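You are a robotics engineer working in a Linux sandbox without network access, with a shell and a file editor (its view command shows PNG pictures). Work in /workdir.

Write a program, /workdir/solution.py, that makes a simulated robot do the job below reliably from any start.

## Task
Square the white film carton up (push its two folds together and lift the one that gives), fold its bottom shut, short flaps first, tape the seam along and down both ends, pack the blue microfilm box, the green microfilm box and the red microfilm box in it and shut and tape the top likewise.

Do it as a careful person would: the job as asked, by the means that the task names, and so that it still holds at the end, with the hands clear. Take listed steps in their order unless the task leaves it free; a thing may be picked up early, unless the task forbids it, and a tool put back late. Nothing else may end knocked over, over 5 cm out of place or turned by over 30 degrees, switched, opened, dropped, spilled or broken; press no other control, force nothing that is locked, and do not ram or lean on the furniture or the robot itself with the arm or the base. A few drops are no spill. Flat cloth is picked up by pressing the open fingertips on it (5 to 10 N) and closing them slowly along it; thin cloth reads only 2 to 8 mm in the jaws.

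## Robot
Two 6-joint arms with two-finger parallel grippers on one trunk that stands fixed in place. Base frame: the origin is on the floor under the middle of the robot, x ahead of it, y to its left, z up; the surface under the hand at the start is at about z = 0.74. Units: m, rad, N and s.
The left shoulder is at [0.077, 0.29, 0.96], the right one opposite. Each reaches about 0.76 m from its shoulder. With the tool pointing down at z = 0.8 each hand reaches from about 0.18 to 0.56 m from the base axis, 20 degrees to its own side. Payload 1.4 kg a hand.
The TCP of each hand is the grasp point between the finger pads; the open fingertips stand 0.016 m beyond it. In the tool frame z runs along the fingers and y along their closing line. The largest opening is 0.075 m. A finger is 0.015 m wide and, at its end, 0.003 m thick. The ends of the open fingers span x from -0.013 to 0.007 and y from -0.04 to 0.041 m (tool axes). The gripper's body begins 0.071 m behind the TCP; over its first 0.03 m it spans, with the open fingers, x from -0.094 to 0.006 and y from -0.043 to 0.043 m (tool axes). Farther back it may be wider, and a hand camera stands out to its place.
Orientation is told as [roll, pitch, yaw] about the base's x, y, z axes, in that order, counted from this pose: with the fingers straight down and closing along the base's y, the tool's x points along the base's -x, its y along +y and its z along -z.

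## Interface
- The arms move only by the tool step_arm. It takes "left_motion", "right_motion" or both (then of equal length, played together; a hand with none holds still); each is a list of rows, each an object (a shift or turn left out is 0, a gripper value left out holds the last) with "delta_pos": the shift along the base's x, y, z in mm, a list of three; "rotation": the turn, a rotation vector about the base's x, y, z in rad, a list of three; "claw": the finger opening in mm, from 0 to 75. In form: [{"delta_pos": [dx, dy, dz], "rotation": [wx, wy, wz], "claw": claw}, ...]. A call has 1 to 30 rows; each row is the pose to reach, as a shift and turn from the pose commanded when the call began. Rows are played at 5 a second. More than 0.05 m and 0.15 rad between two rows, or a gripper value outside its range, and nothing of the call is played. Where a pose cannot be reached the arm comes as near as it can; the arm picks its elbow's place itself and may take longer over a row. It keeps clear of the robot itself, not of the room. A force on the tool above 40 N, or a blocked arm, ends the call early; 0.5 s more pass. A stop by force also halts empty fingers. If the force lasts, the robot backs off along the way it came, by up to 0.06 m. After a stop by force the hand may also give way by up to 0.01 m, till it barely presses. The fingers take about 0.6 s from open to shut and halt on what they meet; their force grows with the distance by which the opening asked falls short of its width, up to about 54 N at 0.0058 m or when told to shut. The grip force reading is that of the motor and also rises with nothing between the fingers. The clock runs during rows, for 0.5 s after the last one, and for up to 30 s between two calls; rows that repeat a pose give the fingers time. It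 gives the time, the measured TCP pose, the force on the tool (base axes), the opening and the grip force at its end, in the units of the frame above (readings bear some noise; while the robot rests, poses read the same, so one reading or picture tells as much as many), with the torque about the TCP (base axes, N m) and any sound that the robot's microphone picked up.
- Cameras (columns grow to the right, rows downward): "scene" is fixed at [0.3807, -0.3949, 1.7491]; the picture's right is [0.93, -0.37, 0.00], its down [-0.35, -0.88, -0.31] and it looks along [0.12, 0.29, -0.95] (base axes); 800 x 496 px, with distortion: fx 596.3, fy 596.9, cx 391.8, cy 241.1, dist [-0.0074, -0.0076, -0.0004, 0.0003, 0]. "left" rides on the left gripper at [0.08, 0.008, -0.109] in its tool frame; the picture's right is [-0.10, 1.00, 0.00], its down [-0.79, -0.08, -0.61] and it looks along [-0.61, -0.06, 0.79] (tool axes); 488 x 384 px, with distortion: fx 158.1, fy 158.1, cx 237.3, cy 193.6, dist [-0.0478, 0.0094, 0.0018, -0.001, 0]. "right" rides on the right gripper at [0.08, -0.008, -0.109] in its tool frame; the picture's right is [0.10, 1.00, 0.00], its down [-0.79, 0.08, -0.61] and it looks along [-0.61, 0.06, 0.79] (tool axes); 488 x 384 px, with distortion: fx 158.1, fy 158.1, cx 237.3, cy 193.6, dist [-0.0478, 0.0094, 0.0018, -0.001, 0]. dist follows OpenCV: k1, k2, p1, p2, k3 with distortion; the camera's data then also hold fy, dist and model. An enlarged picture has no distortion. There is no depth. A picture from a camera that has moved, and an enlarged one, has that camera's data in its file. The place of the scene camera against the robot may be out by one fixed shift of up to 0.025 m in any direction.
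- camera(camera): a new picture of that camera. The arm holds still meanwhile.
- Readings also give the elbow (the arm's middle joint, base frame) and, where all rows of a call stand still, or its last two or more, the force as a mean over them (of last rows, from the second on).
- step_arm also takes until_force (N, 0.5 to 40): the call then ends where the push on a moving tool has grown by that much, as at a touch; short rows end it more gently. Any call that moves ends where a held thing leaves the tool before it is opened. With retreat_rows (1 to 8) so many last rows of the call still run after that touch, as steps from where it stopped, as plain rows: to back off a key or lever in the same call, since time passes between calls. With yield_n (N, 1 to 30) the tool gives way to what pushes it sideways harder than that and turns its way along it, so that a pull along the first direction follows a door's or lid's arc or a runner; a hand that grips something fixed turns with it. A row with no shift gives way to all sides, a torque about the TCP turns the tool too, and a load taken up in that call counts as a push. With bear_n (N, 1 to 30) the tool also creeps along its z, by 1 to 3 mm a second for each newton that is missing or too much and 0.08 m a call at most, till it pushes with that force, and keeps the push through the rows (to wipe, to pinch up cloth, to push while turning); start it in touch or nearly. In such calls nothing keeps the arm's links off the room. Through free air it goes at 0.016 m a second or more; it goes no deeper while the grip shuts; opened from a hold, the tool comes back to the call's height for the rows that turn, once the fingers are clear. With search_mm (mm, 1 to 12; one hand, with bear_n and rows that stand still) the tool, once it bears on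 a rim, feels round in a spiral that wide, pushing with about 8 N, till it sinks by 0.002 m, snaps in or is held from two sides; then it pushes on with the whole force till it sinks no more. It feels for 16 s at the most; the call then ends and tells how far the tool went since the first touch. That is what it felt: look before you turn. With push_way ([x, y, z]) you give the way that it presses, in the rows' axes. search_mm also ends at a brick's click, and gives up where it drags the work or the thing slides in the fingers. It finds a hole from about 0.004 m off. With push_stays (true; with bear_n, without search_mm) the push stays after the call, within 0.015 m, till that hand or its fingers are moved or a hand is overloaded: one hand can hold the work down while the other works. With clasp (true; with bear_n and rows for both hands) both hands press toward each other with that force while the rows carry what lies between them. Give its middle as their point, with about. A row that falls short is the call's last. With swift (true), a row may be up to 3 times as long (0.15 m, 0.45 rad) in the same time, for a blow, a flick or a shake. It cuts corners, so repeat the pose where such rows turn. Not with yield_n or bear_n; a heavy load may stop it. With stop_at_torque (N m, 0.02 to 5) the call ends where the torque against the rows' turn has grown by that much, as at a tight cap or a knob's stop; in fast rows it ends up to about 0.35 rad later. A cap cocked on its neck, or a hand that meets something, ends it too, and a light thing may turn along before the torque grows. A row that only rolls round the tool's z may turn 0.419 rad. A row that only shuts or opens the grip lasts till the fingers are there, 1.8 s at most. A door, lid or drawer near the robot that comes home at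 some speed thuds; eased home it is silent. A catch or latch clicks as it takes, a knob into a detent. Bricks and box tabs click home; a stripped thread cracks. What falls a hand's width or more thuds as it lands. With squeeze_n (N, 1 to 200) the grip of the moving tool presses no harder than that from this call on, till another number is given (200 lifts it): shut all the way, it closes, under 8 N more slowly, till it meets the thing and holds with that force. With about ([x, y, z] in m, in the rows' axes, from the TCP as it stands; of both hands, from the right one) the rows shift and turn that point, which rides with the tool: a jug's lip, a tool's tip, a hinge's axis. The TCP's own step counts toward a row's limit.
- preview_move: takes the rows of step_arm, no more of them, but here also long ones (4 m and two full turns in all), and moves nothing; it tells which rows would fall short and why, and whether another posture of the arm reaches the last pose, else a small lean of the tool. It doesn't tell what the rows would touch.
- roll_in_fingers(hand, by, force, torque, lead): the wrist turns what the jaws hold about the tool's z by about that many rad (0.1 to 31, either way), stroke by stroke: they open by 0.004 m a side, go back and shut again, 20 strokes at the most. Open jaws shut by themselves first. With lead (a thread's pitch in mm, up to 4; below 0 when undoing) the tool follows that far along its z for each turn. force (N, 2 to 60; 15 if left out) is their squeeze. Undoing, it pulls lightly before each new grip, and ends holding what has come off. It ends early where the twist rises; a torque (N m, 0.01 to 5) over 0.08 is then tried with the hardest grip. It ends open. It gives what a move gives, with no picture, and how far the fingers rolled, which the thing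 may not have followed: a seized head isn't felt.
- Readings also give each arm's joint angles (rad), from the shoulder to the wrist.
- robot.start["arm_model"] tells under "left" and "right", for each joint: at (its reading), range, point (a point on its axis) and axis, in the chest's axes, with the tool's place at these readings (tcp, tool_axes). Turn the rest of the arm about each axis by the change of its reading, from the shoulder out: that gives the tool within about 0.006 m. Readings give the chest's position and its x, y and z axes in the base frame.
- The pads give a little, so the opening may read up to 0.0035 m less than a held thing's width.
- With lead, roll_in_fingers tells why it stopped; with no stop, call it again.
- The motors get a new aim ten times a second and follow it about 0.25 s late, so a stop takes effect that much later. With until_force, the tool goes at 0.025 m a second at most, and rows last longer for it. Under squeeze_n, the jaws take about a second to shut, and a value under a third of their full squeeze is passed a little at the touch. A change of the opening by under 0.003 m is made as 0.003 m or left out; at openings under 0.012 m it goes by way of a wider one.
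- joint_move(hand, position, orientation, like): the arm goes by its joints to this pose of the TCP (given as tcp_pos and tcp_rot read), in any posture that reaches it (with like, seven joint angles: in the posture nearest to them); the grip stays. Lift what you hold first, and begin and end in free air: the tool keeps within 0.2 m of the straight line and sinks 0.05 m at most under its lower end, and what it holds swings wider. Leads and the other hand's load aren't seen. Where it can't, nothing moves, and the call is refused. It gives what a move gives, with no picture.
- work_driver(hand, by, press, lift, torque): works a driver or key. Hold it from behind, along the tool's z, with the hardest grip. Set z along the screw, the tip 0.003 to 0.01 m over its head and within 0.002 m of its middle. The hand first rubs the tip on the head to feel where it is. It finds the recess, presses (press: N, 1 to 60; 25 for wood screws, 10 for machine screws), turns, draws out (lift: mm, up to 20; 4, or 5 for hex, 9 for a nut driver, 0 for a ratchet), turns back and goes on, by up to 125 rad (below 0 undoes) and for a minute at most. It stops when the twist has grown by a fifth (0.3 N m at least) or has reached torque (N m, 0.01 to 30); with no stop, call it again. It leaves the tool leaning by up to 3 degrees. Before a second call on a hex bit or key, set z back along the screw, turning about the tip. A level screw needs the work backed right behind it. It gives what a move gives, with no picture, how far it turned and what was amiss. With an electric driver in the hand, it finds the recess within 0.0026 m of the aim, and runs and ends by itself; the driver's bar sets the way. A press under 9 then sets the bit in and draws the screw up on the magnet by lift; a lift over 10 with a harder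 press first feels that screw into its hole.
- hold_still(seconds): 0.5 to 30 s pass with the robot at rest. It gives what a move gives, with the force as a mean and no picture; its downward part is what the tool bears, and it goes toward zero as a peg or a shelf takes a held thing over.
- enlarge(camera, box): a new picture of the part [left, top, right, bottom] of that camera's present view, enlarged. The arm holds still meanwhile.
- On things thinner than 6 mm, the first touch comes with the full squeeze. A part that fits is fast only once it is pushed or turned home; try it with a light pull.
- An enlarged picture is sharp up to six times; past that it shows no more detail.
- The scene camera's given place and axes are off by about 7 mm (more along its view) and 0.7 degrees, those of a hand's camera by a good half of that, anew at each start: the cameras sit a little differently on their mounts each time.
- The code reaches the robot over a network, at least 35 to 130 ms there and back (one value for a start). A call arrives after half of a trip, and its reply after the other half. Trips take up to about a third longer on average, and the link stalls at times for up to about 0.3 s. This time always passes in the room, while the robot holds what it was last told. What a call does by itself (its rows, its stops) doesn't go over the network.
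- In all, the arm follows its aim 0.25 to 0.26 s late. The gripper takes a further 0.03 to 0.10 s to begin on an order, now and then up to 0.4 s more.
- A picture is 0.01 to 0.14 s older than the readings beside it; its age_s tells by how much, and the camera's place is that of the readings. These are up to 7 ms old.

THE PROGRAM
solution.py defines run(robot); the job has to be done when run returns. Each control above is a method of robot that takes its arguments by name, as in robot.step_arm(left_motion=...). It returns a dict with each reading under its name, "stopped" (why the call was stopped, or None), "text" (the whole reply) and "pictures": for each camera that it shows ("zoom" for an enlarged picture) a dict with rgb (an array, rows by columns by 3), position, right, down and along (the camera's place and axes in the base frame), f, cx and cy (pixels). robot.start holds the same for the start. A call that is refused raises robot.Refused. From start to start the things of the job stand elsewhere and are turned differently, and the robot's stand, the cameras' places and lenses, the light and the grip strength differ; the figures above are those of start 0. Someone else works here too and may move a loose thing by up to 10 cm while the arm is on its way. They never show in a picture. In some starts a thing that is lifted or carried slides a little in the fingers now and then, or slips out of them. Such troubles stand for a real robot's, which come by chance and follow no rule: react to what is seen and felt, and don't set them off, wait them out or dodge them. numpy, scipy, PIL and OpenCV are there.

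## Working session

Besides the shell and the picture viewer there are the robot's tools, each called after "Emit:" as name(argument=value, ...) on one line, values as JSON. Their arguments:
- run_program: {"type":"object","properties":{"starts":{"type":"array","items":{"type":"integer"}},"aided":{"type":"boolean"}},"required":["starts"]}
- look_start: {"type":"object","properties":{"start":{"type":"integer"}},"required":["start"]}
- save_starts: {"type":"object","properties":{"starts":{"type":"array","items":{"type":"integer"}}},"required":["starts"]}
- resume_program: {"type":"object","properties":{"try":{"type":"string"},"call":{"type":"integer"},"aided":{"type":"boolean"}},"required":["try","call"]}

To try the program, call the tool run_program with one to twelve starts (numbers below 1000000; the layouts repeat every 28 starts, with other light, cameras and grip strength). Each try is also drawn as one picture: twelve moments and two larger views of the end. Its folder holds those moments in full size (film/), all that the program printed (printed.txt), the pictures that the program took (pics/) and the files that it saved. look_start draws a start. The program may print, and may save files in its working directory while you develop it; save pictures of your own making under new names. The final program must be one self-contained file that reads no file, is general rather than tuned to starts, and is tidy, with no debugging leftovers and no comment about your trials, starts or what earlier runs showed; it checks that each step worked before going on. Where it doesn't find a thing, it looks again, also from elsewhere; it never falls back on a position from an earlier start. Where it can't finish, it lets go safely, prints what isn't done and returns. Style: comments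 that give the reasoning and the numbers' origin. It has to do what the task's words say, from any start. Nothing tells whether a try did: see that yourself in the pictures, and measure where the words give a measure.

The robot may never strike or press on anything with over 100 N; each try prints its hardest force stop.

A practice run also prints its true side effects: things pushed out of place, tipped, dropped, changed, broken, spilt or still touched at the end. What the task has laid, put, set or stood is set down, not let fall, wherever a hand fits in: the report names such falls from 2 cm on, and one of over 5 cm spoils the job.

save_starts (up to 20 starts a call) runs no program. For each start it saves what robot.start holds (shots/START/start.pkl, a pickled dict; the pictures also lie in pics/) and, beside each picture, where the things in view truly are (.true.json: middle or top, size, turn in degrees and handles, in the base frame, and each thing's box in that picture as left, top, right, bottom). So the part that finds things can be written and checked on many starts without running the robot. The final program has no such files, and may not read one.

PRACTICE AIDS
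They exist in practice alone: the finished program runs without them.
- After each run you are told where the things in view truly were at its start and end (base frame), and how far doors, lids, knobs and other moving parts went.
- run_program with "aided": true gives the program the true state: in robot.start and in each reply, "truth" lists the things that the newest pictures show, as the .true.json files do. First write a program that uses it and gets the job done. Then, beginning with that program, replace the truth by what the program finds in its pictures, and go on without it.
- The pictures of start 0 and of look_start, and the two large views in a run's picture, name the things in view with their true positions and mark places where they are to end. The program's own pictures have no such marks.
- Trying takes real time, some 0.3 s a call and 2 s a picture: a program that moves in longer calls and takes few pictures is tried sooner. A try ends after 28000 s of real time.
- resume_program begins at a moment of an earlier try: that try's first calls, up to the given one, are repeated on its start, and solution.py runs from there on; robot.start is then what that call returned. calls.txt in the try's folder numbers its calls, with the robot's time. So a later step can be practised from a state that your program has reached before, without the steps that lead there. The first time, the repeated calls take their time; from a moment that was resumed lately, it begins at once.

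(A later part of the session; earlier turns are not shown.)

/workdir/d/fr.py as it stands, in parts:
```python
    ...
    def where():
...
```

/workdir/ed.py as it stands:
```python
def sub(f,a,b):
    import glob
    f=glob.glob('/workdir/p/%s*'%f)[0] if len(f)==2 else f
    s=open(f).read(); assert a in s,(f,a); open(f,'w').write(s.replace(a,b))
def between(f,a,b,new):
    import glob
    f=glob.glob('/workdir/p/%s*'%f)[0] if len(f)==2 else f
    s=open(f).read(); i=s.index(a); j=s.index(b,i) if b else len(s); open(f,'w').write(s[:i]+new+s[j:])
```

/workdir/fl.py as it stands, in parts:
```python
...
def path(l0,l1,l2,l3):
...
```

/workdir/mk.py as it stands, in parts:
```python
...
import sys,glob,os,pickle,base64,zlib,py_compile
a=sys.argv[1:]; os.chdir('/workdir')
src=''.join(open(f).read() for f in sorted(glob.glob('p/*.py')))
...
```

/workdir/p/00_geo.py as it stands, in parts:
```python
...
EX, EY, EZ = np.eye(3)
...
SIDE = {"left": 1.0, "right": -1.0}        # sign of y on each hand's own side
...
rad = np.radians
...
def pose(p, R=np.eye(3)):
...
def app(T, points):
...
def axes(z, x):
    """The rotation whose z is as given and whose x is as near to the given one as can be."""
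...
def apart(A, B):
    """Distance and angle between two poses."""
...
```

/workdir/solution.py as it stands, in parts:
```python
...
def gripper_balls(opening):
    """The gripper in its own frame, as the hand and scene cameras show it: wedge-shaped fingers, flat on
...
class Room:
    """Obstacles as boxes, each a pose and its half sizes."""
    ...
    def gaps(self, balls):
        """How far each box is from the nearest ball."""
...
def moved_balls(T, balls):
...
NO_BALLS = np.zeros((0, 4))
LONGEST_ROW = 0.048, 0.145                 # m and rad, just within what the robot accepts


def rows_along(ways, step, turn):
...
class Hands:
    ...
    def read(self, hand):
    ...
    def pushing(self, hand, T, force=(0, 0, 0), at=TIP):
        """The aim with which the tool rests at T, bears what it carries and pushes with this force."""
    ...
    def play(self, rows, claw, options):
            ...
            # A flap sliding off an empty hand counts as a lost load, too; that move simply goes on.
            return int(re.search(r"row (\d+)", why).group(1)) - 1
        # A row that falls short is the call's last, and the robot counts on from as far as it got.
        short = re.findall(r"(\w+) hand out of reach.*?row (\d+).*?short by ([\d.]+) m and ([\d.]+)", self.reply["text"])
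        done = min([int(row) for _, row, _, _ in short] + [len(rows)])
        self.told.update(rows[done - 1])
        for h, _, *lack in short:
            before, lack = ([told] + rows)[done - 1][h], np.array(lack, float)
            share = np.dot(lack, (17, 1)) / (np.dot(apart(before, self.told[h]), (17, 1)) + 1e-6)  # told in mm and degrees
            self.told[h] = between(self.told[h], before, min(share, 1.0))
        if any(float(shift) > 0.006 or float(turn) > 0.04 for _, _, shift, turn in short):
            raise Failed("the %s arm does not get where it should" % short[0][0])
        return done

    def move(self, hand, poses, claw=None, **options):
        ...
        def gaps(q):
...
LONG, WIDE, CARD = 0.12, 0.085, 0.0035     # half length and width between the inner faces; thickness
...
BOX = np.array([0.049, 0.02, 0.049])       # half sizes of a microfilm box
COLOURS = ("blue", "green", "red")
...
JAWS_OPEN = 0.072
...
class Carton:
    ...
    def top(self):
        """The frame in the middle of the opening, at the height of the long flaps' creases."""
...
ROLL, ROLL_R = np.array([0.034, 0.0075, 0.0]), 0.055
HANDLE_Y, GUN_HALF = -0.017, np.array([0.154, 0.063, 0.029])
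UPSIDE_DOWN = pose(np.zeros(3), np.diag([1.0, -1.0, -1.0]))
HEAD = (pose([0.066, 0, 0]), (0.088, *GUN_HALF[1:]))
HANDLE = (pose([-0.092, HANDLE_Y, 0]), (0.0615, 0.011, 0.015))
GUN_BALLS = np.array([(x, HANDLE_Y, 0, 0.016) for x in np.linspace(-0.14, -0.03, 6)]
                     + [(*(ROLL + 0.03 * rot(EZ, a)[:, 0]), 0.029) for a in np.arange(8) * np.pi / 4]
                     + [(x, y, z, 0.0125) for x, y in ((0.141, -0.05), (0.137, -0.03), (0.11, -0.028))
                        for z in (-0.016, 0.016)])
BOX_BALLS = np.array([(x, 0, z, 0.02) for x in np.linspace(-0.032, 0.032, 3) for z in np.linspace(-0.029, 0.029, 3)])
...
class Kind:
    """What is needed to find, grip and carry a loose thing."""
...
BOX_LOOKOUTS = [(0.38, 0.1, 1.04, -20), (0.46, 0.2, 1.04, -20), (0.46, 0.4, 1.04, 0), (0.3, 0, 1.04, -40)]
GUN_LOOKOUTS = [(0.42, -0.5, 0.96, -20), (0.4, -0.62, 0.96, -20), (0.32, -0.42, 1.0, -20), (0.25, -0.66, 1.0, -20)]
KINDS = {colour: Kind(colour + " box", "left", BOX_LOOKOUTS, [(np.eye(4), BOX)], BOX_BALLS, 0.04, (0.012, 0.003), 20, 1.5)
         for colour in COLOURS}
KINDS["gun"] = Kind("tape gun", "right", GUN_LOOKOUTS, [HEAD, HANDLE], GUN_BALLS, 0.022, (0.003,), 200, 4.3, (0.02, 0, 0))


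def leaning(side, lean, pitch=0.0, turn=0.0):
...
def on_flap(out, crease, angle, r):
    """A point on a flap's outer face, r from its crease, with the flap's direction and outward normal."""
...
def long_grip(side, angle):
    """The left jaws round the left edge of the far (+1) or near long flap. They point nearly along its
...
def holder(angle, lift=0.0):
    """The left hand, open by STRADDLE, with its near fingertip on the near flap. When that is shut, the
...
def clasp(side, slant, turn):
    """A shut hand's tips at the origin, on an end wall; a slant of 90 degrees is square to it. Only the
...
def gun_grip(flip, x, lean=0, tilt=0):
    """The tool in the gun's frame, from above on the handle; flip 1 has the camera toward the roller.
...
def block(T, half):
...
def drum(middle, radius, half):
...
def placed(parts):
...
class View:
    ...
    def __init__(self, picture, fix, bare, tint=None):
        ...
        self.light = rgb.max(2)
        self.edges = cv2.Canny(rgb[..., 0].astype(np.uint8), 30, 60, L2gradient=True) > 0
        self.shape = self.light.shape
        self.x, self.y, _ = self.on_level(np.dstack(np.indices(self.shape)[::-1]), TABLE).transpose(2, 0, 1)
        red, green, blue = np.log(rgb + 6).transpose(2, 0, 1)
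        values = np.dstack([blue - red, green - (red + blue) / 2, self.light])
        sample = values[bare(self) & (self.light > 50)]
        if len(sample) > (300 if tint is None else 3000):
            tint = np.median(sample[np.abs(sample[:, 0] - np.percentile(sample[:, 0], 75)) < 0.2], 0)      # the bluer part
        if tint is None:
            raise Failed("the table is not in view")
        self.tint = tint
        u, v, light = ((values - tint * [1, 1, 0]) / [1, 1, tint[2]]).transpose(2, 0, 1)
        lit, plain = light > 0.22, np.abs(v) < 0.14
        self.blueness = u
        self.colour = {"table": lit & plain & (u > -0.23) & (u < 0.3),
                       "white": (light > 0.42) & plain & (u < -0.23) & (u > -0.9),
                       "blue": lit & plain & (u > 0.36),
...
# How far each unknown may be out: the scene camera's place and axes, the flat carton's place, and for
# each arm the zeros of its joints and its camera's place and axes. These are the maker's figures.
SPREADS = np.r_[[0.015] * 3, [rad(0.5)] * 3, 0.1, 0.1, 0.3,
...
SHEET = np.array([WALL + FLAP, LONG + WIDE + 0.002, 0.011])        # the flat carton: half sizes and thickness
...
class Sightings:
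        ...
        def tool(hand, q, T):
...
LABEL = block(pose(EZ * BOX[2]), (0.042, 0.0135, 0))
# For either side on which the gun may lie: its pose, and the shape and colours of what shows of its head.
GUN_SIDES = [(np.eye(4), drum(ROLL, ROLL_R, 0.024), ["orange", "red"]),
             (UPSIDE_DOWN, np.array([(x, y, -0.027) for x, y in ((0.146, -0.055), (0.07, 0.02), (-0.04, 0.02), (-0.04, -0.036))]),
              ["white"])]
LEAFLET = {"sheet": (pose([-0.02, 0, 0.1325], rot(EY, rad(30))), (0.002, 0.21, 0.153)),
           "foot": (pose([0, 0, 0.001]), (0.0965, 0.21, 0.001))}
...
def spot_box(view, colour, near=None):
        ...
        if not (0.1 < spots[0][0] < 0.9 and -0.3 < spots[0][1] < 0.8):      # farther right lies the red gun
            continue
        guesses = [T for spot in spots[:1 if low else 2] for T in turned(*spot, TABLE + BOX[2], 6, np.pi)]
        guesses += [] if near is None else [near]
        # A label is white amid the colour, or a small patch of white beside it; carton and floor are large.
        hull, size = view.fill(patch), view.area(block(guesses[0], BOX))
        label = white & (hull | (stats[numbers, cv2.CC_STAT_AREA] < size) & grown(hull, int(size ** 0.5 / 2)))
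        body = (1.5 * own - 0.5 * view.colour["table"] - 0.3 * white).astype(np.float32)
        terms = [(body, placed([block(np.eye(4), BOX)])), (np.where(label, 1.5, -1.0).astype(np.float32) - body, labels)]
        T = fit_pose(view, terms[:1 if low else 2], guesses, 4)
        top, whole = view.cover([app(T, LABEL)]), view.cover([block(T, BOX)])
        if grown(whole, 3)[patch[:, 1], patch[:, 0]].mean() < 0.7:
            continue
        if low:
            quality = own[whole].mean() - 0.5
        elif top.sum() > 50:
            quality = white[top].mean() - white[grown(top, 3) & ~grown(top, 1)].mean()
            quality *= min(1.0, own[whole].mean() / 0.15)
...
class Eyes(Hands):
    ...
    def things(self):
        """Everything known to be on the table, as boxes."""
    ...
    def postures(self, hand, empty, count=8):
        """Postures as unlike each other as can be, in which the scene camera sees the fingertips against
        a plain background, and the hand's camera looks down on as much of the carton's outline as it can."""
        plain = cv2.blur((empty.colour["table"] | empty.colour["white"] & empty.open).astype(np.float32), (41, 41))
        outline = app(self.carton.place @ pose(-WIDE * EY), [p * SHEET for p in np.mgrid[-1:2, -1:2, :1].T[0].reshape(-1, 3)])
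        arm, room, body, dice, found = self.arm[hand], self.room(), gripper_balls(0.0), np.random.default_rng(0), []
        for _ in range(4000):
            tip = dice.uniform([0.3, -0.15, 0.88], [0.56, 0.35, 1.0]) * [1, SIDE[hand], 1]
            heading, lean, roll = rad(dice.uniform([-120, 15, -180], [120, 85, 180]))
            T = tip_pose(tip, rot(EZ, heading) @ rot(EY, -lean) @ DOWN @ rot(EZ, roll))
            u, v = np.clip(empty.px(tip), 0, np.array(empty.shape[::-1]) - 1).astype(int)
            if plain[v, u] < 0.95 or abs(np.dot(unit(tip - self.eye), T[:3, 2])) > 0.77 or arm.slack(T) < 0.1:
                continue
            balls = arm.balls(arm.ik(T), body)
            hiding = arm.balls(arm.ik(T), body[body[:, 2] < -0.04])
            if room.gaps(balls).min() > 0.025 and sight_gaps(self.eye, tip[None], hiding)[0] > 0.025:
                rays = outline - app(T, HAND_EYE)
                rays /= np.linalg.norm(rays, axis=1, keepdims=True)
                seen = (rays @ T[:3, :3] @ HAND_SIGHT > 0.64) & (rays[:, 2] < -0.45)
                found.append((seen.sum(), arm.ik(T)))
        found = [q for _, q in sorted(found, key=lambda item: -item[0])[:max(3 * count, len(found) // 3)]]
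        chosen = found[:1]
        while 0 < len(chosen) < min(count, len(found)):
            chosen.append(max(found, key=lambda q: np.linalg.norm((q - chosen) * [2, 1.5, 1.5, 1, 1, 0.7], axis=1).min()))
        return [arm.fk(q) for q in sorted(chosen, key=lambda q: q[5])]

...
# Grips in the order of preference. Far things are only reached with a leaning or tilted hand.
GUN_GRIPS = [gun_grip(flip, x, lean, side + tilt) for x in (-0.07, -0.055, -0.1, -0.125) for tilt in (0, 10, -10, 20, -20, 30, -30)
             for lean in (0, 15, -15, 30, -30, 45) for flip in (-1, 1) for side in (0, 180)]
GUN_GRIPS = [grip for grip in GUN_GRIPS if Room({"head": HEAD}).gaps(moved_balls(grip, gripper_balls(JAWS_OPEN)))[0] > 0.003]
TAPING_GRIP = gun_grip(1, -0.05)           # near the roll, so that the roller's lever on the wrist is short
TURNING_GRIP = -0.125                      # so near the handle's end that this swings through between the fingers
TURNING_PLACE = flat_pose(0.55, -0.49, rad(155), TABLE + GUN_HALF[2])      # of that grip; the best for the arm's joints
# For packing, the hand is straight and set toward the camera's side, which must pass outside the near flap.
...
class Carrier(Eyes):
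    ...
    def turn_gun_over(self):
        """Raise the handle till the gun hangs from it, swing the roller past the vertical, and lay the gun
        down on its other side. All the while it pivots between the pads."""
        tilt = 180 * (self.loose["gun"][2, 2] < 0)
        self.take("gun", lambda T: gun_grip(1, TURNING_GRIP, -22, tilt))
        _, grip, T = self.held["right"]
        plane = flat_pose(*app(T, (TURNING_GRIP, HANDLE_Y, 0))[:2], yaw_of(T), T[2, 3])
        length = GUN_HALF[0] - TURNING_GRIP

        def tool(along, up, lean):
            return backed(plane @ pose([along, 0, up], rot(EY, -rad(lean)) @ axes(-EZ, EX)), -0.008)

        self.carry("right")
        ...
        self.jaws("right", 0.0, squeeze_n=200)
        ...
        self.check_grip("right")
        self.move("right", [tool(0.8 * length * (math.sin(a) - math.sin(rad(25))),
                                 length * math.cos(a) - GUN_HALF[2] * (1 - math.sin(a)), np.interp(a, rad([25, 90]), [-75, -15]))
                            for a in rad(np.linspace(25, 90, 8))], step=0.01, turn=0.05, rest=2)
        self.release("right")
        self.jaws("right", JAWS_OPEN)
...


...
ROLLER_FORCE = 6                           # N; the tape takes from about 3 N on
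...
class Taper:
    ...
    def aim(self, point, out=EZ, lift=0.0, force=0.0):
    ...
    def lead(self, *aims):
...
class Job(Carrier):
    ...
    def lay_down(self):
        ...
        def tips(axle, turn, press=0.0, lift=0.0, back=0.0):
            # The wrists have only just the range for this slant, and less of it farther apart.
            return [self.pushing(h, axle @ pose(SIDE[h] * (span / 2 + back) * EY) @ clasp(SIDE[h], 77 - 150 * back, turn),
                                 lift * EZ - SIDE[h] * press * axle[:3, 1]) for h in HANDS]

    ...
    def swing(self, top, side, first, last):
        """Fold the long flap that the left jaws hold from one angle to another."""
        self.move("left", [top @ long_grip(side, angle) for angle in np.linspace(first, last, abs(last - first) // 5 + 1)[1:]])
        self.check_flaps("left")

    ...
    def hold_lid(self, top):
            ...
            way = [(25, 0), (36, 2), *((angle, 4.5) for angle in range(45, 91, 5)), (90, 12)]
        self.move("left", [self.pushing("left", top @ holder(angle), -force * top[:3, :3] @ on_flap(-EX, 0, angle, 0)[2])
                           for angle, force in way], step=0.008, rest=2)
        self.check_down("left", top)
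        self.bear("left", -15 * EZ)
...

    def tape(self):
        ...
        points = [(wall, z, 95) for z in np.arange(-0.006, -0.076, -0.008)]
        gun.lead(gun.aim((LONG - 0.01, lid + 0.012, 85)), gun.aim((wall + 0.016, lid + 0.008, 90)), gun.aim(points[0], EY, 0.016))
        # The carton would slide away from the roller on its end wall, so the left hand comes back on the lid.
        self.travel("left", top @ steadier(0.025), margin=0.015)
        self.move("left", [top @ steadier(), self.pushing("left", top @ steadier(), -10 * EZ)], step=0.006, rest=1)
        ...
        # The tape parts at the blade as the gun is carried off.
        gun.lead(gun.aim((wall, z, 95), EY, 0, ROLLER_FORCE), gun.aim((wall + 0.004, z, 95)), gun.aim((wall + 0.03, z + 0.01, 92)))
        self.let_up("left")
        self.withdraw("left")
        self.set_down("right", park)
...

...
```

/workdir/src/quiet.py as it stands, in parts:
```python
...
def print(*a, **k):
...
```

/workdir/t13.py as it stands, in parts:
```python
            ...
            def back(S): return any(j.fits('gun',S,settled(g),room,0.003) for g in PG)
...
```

```bash
cd /workdir && cat > /tmp/tidy.py <<'EOF'
import sys; sys.path.insert(0,'/workdir')
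from ed import *
s=open('/workdir/p/00_geo.py').read()
doc='''"""Square up a flat carton, shut and tape its bottom, pack three boxes in it, and shut and tape its top.

The order of work:
 1. Measure the errors of the cameras and of the joints' readings, and find the things.
 2. Move the tape gun and the boxes out of the way, and square the carton up as it lies.
 3. Stand it bottom up, fold the bottom shut (short flaps first) and tape it: end wall, seam, end wall.
 4. Turn it over by way of its side, and stand the blue, the green and the red box in it.
 5. Shut and tape the top likewise, and put the gun back.

The arms are soft and their force readings are coarse. So a force is set by aiming beyond the contact, as
far as the joints' stiffness asks, and a contact is told by the tool staying behind its aim. Each step is
checked by sight, feel or ear; after a mishap the robot lets go, looks again and goes on from what is there.

Poses are 4 x 4 matrices in the base frame; lengths are in m and forces in N. Angles are in rad, except
those of flaps and of a hand's lean, which are in degrees.
"""

'''
open('/workdir/p/00_geo.py','w').write(doc+s)
sub('20','''        short = re.findall(r"(\\w+) hand out of reach.*?row (\\d+).*?short by ([\\d.]+) m and ([\\d.]+)", self.reply["text"])
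''','''        short = FELL_SHORT.findall(self.reply["text"])
''')
sub('20','''LONGEST_ROW = 0.048, 0.145                 # m and rad, just within what the robot accepts
''','''LONGEST_ROW = 0.048, 0.145                 # m and rad, just within what the robot accepts
FELL_SHORT = re.compile(r"(\\w+) hand out of reach.*?row (\\d+).*?short by ([\\d.]+) m and ([\\d.]+)")
''')
sub('20','''            share = np.dot(lack, (17, 1)) / (np.dot(apart(before, self.told[h]), (17, 1)) + 1e-6)  # told in mm and degrees
''','''            # The lack is rounded to a millimetre and a degree, so these count alike: 17 rad to the metre.
            share = np.dot(lack, (17, 1)) / (np.dot(apart(before, self.told[h]), (17, 1)) + 1e-6)
''')
sub('30','''KINDS = {colour: Kind(colour + " box", "left", BOX_LOOKOUTS, [(np.eye(4), BOX)], BOX_BALLS, 0.04, (0.012, 0.003), 20, 1.5)
         for colour in COLOURS}
KINDS["gun"] = Kind("tape gun", "right", GUN_LOOKOUTS, [HEAD, HANDLE], GUN_BALLS, 0.022, (0.003,), 200, 4.3, (0.02, 0, 0))
''','''KINDS = {colour: Kind(colour + " box", "left", BOX_LOOKOUTS, [(np.eye(4), BOX)], BOX_BALLS,
                      width=0.04, gaps=(0.012, 0.003), squeeze=20, weight=1.5) for colour in COLOURS}
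KINDS["gun"] = Kind("tape gun", "right", GUN_LOOKOUTS, [HEAD, HANDLE], GUN_BALLS,
                    width=0.022, gaps=(0.003,), squeeze=200, weight=4.3, middle=(0.02, 0, 0))
''')
sub('35','''            tint = np.median(sample[np.abs(sample[:, 0] - np.percentile(sample[:, 0], 75)) < 0.2], 0)      # the bluer part
''','''            bluer = np.abs(sample[:, 0] - np.percentile(sample[:, 0], 75)) < 0.2       # the rest may be card
            tint = np.median(sample[bluer], 0)
''')
sub('40','''GUN_SIDES = [(np.eye(4), drum(ROLL, ROLL_R, 0.024), ["orange", "red"]),
             (UPSIDE_DOWN, np.array([(x, y, -0.027) for x, y in ((0.146, -0.055), (0.07, 0.02), (-0.04, 0.02), (-0.04, -0.036))]),
              ["white"])]
''','''GUN_PLATE = np.array([(0.146, -0.055, -0.027), (0.07, 0.02, -0.027), (-0.04, 0.02, -0.027), (-0.04, -0.036, -0.027)])
GUN_SIDES = [(np.eye(4), drum(ROLL, ROLL_R, 0.024), ["orange", "red"]), (UPSIDE_DOWN, GUN_PLATE, ["white"])]
''')
sub('40','''# For either side on which the gun may lie: its pose, and the shape and colours of what shows of its head.
GUN_PLATE = np.array([(0.146, -0.055, -0.027), (0.07, 0.02, -0.027), (-0.04, 0.02, -0.027), (-0.04, -0.036, -0.027)])
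''','''GUN_PLATE = np.array([(0.146, -0.055, -0.027), (0.07, 0.02, -0.027), (-0.04, 0.02, -0.027), (-0.04, -0.036, -0.027)])
# For either side on which the gun may lie: its pose, and the shape and colours of what shows of its head.
''')
sub('40','''        terms = [(body, placed([block(np.eye(4), BOX)])), (np.where(label, 1.5, -1.0).astype(np.float32) - body, labels)]
''','''        on_label = np.where(label, 1.5, -1.0).astype(np.float32) - body
        terms = [(body, placed([block(np.eye(4), BOX)])), (on_label, labels)]
''')
sub('40','''        outline = app(self.carton.place @ pose(-WIDE * EY), [p * SHEET for p in np.mgrid[-1:2, -1:2, :1].T[0].reshape(-1, 3)])
''','''        grid = np.array([(x, y, 0) for y in (-1, 0, 1) for x in (-1, 0, 1)])
        outline = app(self.carton.place @ pose(-WIDE * EY), grid * SHEET)
''')
sub('40','''        chosen = found[:1]
        while 0 < len(chosen) < min(count, len(found)):
            chosen.append(max(found, key=lambda q: np.linalg.norm((q - chosen) * [2, 1.5, 1.5, 1, 1, 0.7], axis=1).min()))
''','''        chosen, levers = found[:1], [2, 1.5, 1.5, 1, 1, 0.7]       # joints near the shoulder count the most
        while 0 < len(chosen) < min(count, len(found)):
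            chosen.append(max(found, key=lambda q: np.linalg.norm((q - chosen) * levers, axis=1).min()))
''')
sub('50','''GUN_GRIPS = [gun_grip(flip, x, lean, side + tilt) for x in (-0.07, -0.055, -0.1, -0.125) for tilt in (0, 10, -10, 20, -20, 30, -30)
             for lean in (0, 15, -15, 30, -30, 45) for flip in (-1, 1) for side in (0, 180)]
GUN_GRIPS = [grip for grip in GUN_GRIPS if Room({"head": HEAD}).gaps(moved_balls(grip, gripper_balls(JAWS_OPEN)))[0] > 0.003]
''','''GUN_GRIPS = [gun_grip(flip, x, lean, side + tilt) for x in (-0.07, -0.055, -0.1, -0.125)
             for tilt in (0, 10, -10, 20, -20, 30, -30) for lean in (0, 15, -15, 30, -30, 45)
             for flip in (-1, 1) for side in (0, 180)]
GUN_GRIPS = [grip for grip in GUN_GRIPS
             if Room({"head": HEAD}).gaps(moved_balls(grip, gripper_balls(JAWS_OPEN)))[0] > 0.003]
''')
sub('50','''        self.move("right", [tool(0.8 * length * (math.sin(a) - math.sin(rad(25))),
                                 length * math.cos(a) - GUN_HALF[2] * (1 - math.sin(a)), np.interp(a, rad([25, 90]), [-75, -15]))
                            for a in rad(np.linspace(25, 90, 8))], step=0.01, turn=0.05, rest=2)
''','''        way = [tool(0.8 * length * (math.sin(a) - math.sin(rad(25))),
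                    length * math.cos(a) - GUN_HALF[2] * (1 - math.sin(a)), np.interp(a, rad([25, 90]), [-75, -15]))
               for a in rad(np.linspace(25, 90, 8))]
        self.move("right", way, step=0.01, turn=0.05, rest=2)
''')
sub('60','''            return [self.pushing(h, axle @ pose(SIDE[h] * (span / 2 + back) * EY) @ clasp(SIDE[h], 77 - 150 * back, turn),
''','''            slant = 77 - 150 * back
            return [self.pushing(h, axle @ pose(SIDE[h] * (span / 2 + back) * EY) @ clasp(SIDE[h], slant, turn),
''')
sub('60','''        self.move("left", [top @ long_grip(side, angle) for angle in np.linspace(first, last, abs(last - first) // 5 + 1)[1:]])
''','''        angles = np.linspace(first, last, abs(last - first) // 5 + 1)[1:]
        self.move("left", [top @ long_grip(side, angle) for angle in angles])
''')
sub('60','''        self.move("left", [self.pushing("left", top @ holder(angle), -force * top[:3, :3] @ on_flap(-EX, 0, angle, 0)[2])
                           for angle, force in way], step=0.008, rest=2)
''','''        aims = [self.pushing("left", top @ holder(angle), -force * top[:3, :3] @ on_flap(-EX, 0, angle, 0)[2])
                for angle, force in way]
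        self.move("left", aims, step=0.008, rest=2)
''')
sub('60','''        gun.lead(gun.aim((LONG - 0.01, lid + 0.012, 85)), gun.aim((wall + 0.016, lid + 0.008, 90)), gun.aim(points[0], EY, 0.016))
''','''        gun.lead(gun.aim((LONG - 0.01, lid + 0.012, 85)), gun.aim((wall + 0.016, lid + 0.008, 90)),
                 gun.aim(points[0], EY, 0.016))
''')
sub('60','''        gun.lead(gun.aim((wall, z, 95), EY, 0, ROLLER_FORCE), gun.aim((wall + 0.004, z, 95)), gun.aim((wall + 0.03, z + 0.01, 92)))
''','''        gun.lead(gun.aim((wall, z, 95), EY, 0, ROLLER_FORCE), gun.aim((wall + 0.004, z, 95)),
                 gun.aim((wall + 0.03, z + 0.01, 92)))
''')
sub('37',"each arm the zeros of its joints and its camera's place and axes. These are the maker's figures.","each arm the zeros of its joints and its camera's place and axes. They follow the robot's stated errors.")
EOF
python3 /tmp/tidy.py && awk 'length>120 && !/#D$/ {print FILENAME": "FNR": "$0}' p/*.py; python3 -c "
import numpy as np
print(np.mgrid[-1:2, -1:2, :1].T[0].reshape(-1, 3).tolist()); print([(x, y, 0) for y in (-1, 0, 1) for x in (-1, 0, 1)])"; python3 mk.py final && wc -l solution.py; cat d/run.py
```

```text
[[-1, -1, 0], [0, -1, 0], [1, -1, 0], [-1, 0, 0], [0, 0, 0], [1, 0, 0], [-1, 1, 0], [0, 1, 0], [1, 1, 0]]
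[(-1, -1, 0), (0, -1, 0), (1, -1, 0), (-1, 0, 0), (0, 0, 0), (1, 0, 0), (-1, 1, 0), (0, 1, 0), (1, 1, 0)]
2162 solution.py
def truth_line(robot):
    T = robot.truth; o = ''
    if 'carton' in T:
        t = T['carton']; o += 'C %s yaw %s tilt %s' % (t['centre'], t['yaw'], t['tilt'])
        o += ''.join(' %s=%.0f' % (n.split()[1][:2] + n.split()[2][0], t['now']) for n, t in sorted(T.items()) if 'now' in t and abs(t['now']) > 2.5 and n not in ('carton back wall', 'carton right wall'))
    for n, t in T.items():
        if 'box' in n or 'gun' in n: o += ' | %s %s %.0f%s' % (n[0] if 'box' in n else 'G', t['centre'], t['yaw'], ' TILT %s' % t['tilt'] if t['tilt'] else '')
    return o
def run(robot):
    first = 0
    resumed = robot.start['time_s'] > 1
    if resumed:
        rec = pickle.loads(zlib.decompress(base64.b64decode(RESUME[min(RESUME, key=lambda t: abs(t - robot.start['time_s']))]))); first = rec['step']
        robot.start = {**rec['start'], **robot.start, 'pictures': rec['start']['pictures']}
    robot = Spy(robot); job = Job(robot); robot.job = job
    start = {k: v for k, v in robot.start.items() if k not in ('pictures', 'text', 'truth')}
    start['pictures'] = {'scene': {'position': robot.start['pictures']['scene']['position']}}
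    if resumed: restore(job, rec['snapshot'])
    first = OPT.get('first', first)
    exec(OPT.get('pre', ''))
    f = open('steps.pkl', 'wb')
    for k, (name, step) in enumerate(job.steps()):
        if k < first or k > OPT.get('until', 99): continue
        pickle.dump(dict(step=k, name=name, t=robot.t, snapshot=job.snapshot(), start=start), f); f.flush()
        robot.tag = name; log('== %d %s t=%.0f cpu=%.0f' % (k, name, robot.t, _time.process_time()))
        try:
            ok = job.attempt(name, step) if OPT.get('retry') else (step(), True)[1]
        except Exception:
            log(traceback.format_exc()); ok = False; builtins.print('FAIL', k, name, traceback.format_exc().splitlines()[-1])
        log('   ', truth_line(robot))
        if not ok:
            for c in ('scene', 'left', 'right'): robot.camera(camera=c)
            break
    else:
        k = OPT.get('until', 98) + 1
        pickle.dump(dict(step=k, name='next', t=robot.t, snapshot=job.snapshot(), start=start), f); f.flush()
        builtins.print('ok t=%.0f' % robot.t)
```

Emit:
run_program(starts=[154,152])

```text
start 154: the program ran to its end; ended at 1250 s after 577 calls; force stops 0; side effects: none; picture: runs/101_start154/film.png
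truly, at the start (base frame, m): white film carton middle [0.541, -0.085, 0.742], turned -106.0 degrees; blue microfilm box middle [0.426, 0.233, 0.789], turned -90.0 degrees; white film carton inside top [0.491, -0.071, 0.828], turned -106.0 degrees; green microfilm box middle [0.674, 0.22, 0.789], turned -40.0 degrees; red microfilm box middle [0.55, 0.204, 0.789], turned 105.0 degrees; white film carton back bottom flap middle [0.398, -0.221, 0.752], turned to 0.0 degrees (shut 90.0, open 0.0); white film carton front bottom flap middle [0.444, -0.057, 0.742], turned to 0.0 degrees (shut 90.0, open 0.0); white film carton left bottom flap middle [0.457, -0.025, 0.749], turned to 0.0 degrees (shut 90.0, open 0.0); white film carton right bottom flap middle [0.392, -0.256, 0.745], turned to -0.0 degrees (shut 90.0, open 0.0); white film carton back wall middle [0.495, -0.248, 0.752], turned to 178.0 degrees (shut 90.0, open 0.0); white film carton left wall middle [0.551, -0.051, 0.749], turned to 2.0 degrees (shut 90.0, open 0.0)
truly, at the end (base frame, m): white film carton middle [0.515, -0.168, 0.8], turned -88.0 degrees; red microfilm box middle [0.413, -0.11, 0.796], turned -177.0 degrees; white film carton right top flap middle [0.431, -0.251, 0.854], turned to 90.0 degrees (shut 90.0, open 0.0); white film carton right wall middle [0.434, -0.294, 0.8], turned to 89.2 degrees (shut 90.0, open 0.0); white film carton back top flap middle [0.385, -0.176, 0.858], turned to 90.3 degrees (shut 90.0, open 0.0); white film carton back wall middle [0.342, -0.177, 0.8], turned to 90.8 degrees (shut 90.0, open 0.0); white film carton front top flap middle [0.472, -0.17, 0.858], turned to 90.0 degrees (shut 90.0, open 0.0); red tape gun middle [0.506, -0.501, 0.769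], turned -17.0 degrees; white film carton left top flap middle [0.426, -0.094, 0.854], turned to 90.0 degrees (shut 90.0, open 0.0); white film carton left wall middle [0.423, -0.051, 0.8], turned to 89.2 degrees (shut 90.0, open 0.0)
truly, parts that move: white film carton back bottom flap turns from 90 (shut) to 0 (open) degrees: 0 at the start, -12.6 to 90.3 on the way, 90 at the end; white film carton front bottom flap turns from 90 (shut) to 0 (open) degrees: 0 at the start, -0.5 to 90.3 on the way, 90 at the end; white film carton left bottom flap turns from 90 (shut) to 0 (open) degrees: 0 at the start, 0 to 102.7 on the way, 89.9 at the end; white film carton right bottom flap turns from 90 (shut) to 0 (open) degrees: -0 at the start, -0 to 102.4 on the way, 89.7 at the end; white film carton back wall turns from 90 (shut) to 0 (open) degrees: 178 at the start, 46.4 to 178 on the way, 90.8 at the end; white film carton left wall turns from 90 (shut) to 0 (open) degrees: 2 at the start, 2 to 133.6 on the way, 89.2 at the end; white film carton back top flap turns from 90 (shut) to 0 (open) degrees: 0 at the start, 0 to 90.3 on the way, 90.3 at the end; white film carton left top flap turns from 90 (shut) to 0 (open) degrees: 0 at the start, -0.6 to 95.5 on the way, 90 at the end
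The carton is packed, shut and taped.

start 152: the program ran to its end; ended at 1213 s after 567 calls; force stops 0; side effects: none; picture: runs/101_start152/film.png
truly, at the start (base frame, m): white film carton middle [0.446, -0.132, 0.742], turned -94.0 degrees; blue microfilm box middle [0.313, 0.127, 0.789], turned 71.0 degrees; white film carton inside top [0.394, -0.129, 0.828], turned -94.0 degrees; green microfilm box middle [0.504, 0.075, 0.789], turned 73.0 degrees; red microfilm box middle [0.3, 0.021, 0.789], turned 179.0 degrees; white film carton front bottom flap middle [0.345, -0.126, 0.742], turned to 0.0 degrees (shut 90.0, open 0.0); white film carton left bottom flap middle [0.351, -0.091, 0.749], turned to 0.0 degrees (shut 90.0, open 0.0); white film carton back bottom flap middle [0.334, -0.295, 0.752], turned to 0.0 degrees (shut 90.0, open 0.0); white film carton left wall middle [0.449, -0.097, 0.749], turned to 2.0 degrees (shut 90.0, open 0.0); white film carton back wall middle [0.435, -0.302, 0.752], turned to 178.0 degrees (shut 90.0, open 0.0); white film carton left top flap middle [0.546, -0.104, 0.749], turned to 0.0 degrees (shut 90.0, open 0.0); white film carton front top flap middle [0.547, -0.139, 0.742], turned to 0.0 degrees (shut 90.0, open 0.0); white film carton back top flap middle [0.536, -0.309, 0.752], turned to 0.0 degrees (shut 90.0, open 0.0)
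truly, at the end (base frame, m): white film carton middle [0.52, -0.159, 0.8], turned -87.0 degrees; red microfilm box middle [0.417, -0.102, 0.796], turned -177.0 degrees; white film carton right top flap middle [0.436, -0.243, 0.854], turned to 90.0 degrees (shut 90.0, open 0.0); white film carton right wall middle [0.438, -0.287, 0.8], turned to 88.9 degrees (shut 90.0, open 0.0); white film carton back top flap middle [0.389, -0.168, 0.858], turned to 90.3 degrees (shut 90.0, open 0.0); white film carton back wall middle [0.346, -0.17, 0.8], turned to 91.1 degrees (shut 90.0, open 0.0); white film carton front top flap middle [0.476, -0.161, 0.858], turned to 90.1 degrees (shut 90.0, open 0.0); white film carton left top flap middle [0.43, -0.086, 0.854], turned to 90.0 degrees (shut 90.0, open 0.0); red tape gun middle [0.474, -0.635, 0.769], turned 21.0 degrees; white film carton left wall middle [0.427, -0.043, 0.8], turned to 88.9 degrees (shut 90.0, open 0.0)
truly, parts that move: white film carton front bottom flap turns from 90 (shut) to 0 (open) degrees: 0 at the start, -1.5 to 90.3 on the way, 90 at the end; white film carton left bottom flap turns from 90 (shut) to 0 (open) degrees: 0 at the start, 0 to 99.8 on the way, 89.7 at the end; white film carton back bottom flap turns from 90 (shut) to 0 (open) degrees: 0 at the start, -14 to 90.3 on the way, 90 at the end; white film carton left wall turns from 90 (shut) to 0 (open) degrees: 2 at the start, 2 to 133.6 on the way, 88.9 at the end; white film carton back wall turns from 90 (shut) to 0 (open) degrees: 178 at the start, 46.4 to 178 on the way, 91.1 at the end; white film carton left top flap turns from 90 (shut) to 0 (open) degrees: 0 at the start, -0.6 to 91.6 on the way, 90 at the end; white film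 carton front top flap turns from 90 (shut) to 0 (open) degrees: 0 at the start, -14.4 to 90.3 on the way, 90.1 at the end; white film carton back top flap turns from 90 (shut) to 0 (open) degrees: 0 at the start, -0.3 to 90.3 on the way, 90.3 at the end
The carton is packed, shut and taped.
```

View /workdir/runs/101_start154/film.png

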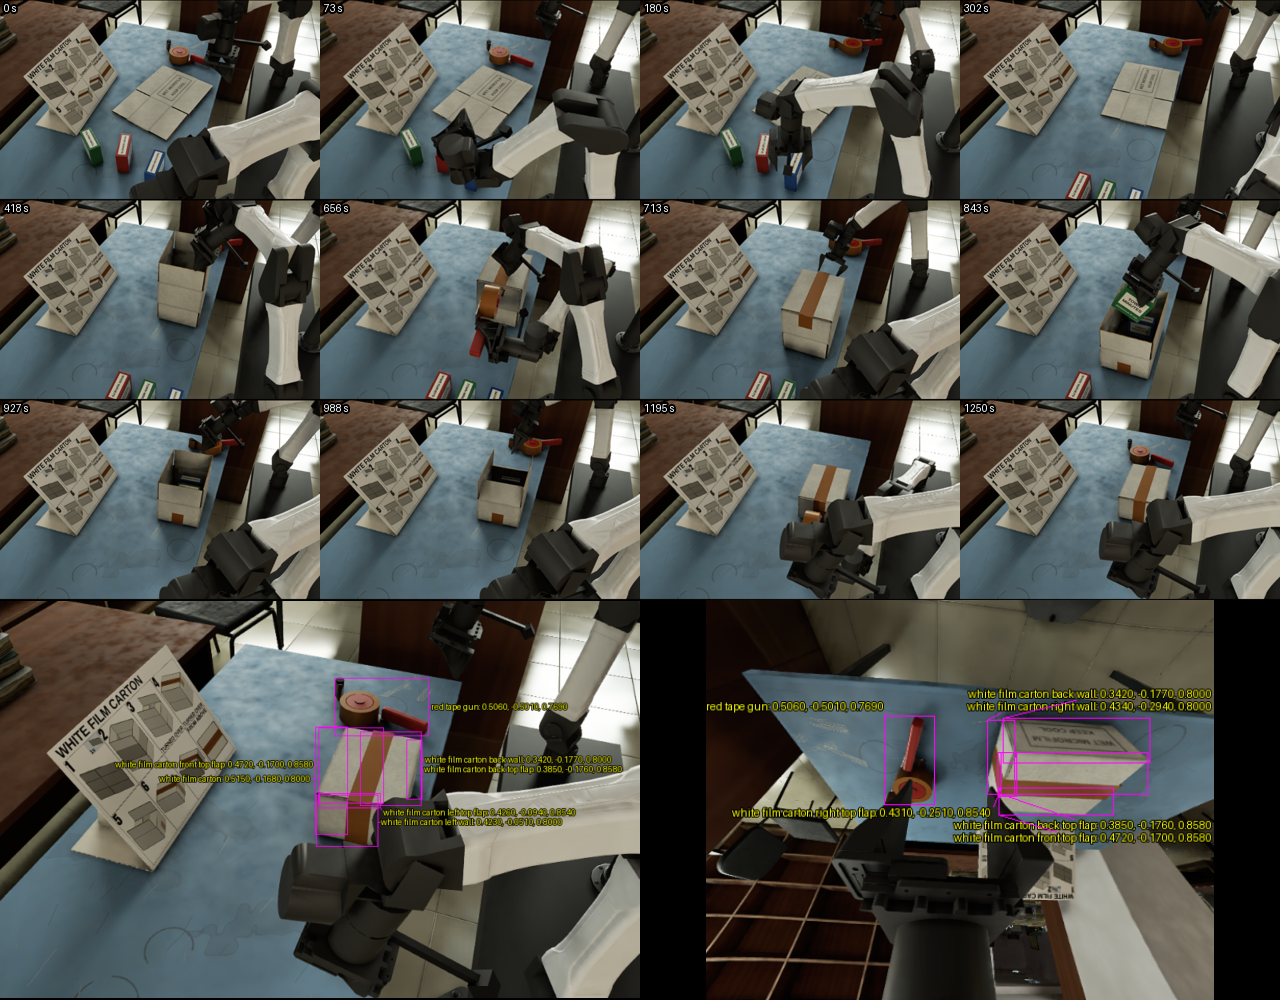

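View /workdir/runs/101_start152/film.png

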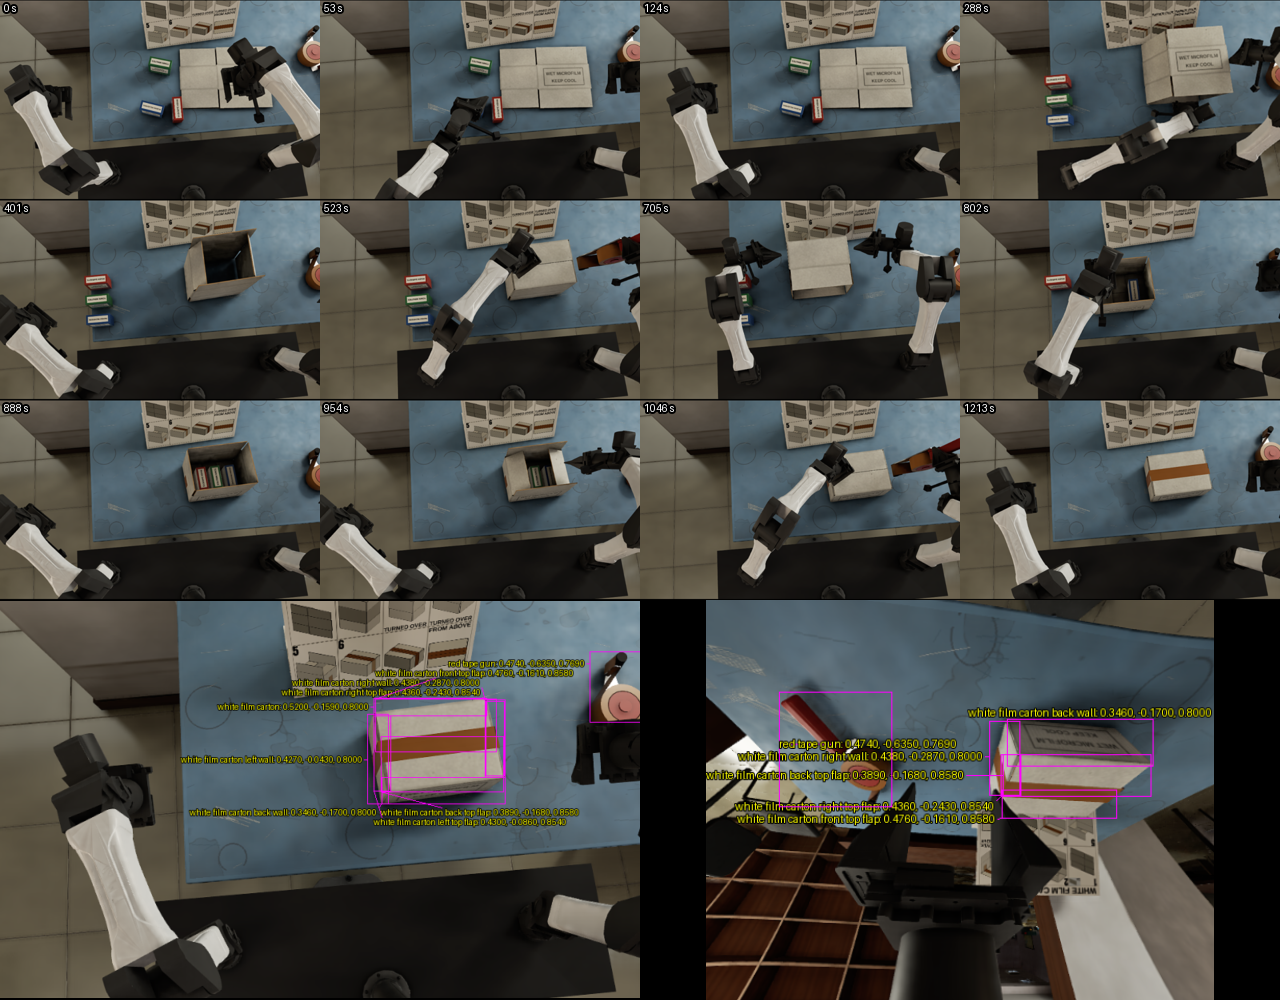

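```bash
cd /workdir && cat runs/101_start154/printed.txt | tail -5; ls runs/101_start154 runs/101_start154/film; head -20 runs/101_start154/calls.txt
```

```text
The carton is packed, shut and taped.
runs/101_start154:
calls.txt
film
film.png
pics
printed.txt
solution.py

runs/101_start154/film:
00_0s.png
01_73s.png
02_180s.png
03_302s.png
04_418s.png
05_656s.png
06_713s.png
07_843s.png
08_927s.png
09_988s.png
10_1195s.png
11_1250s.png
1 3.8 s step_arm
2 7.8 s step_arm
3 7.8 s camera
4 8.1 s camera
5 10.9 s step_arm
6 18.5 s step_arm
7 21.9 s step_arm
8 22.9 s hold_still
9 23.0 s camera
10 23.1 s camera
11 28.8 s step_arm
12 29.8 s hold_still
13 29.9 s camera
14 30.0 s camera
15 36.8 s step_arm
16 37.8 s step_arm
17 38.9 s hold_still
18 38.9 s camera
19 39.1 s camera
20 42.3 s step_arm
```

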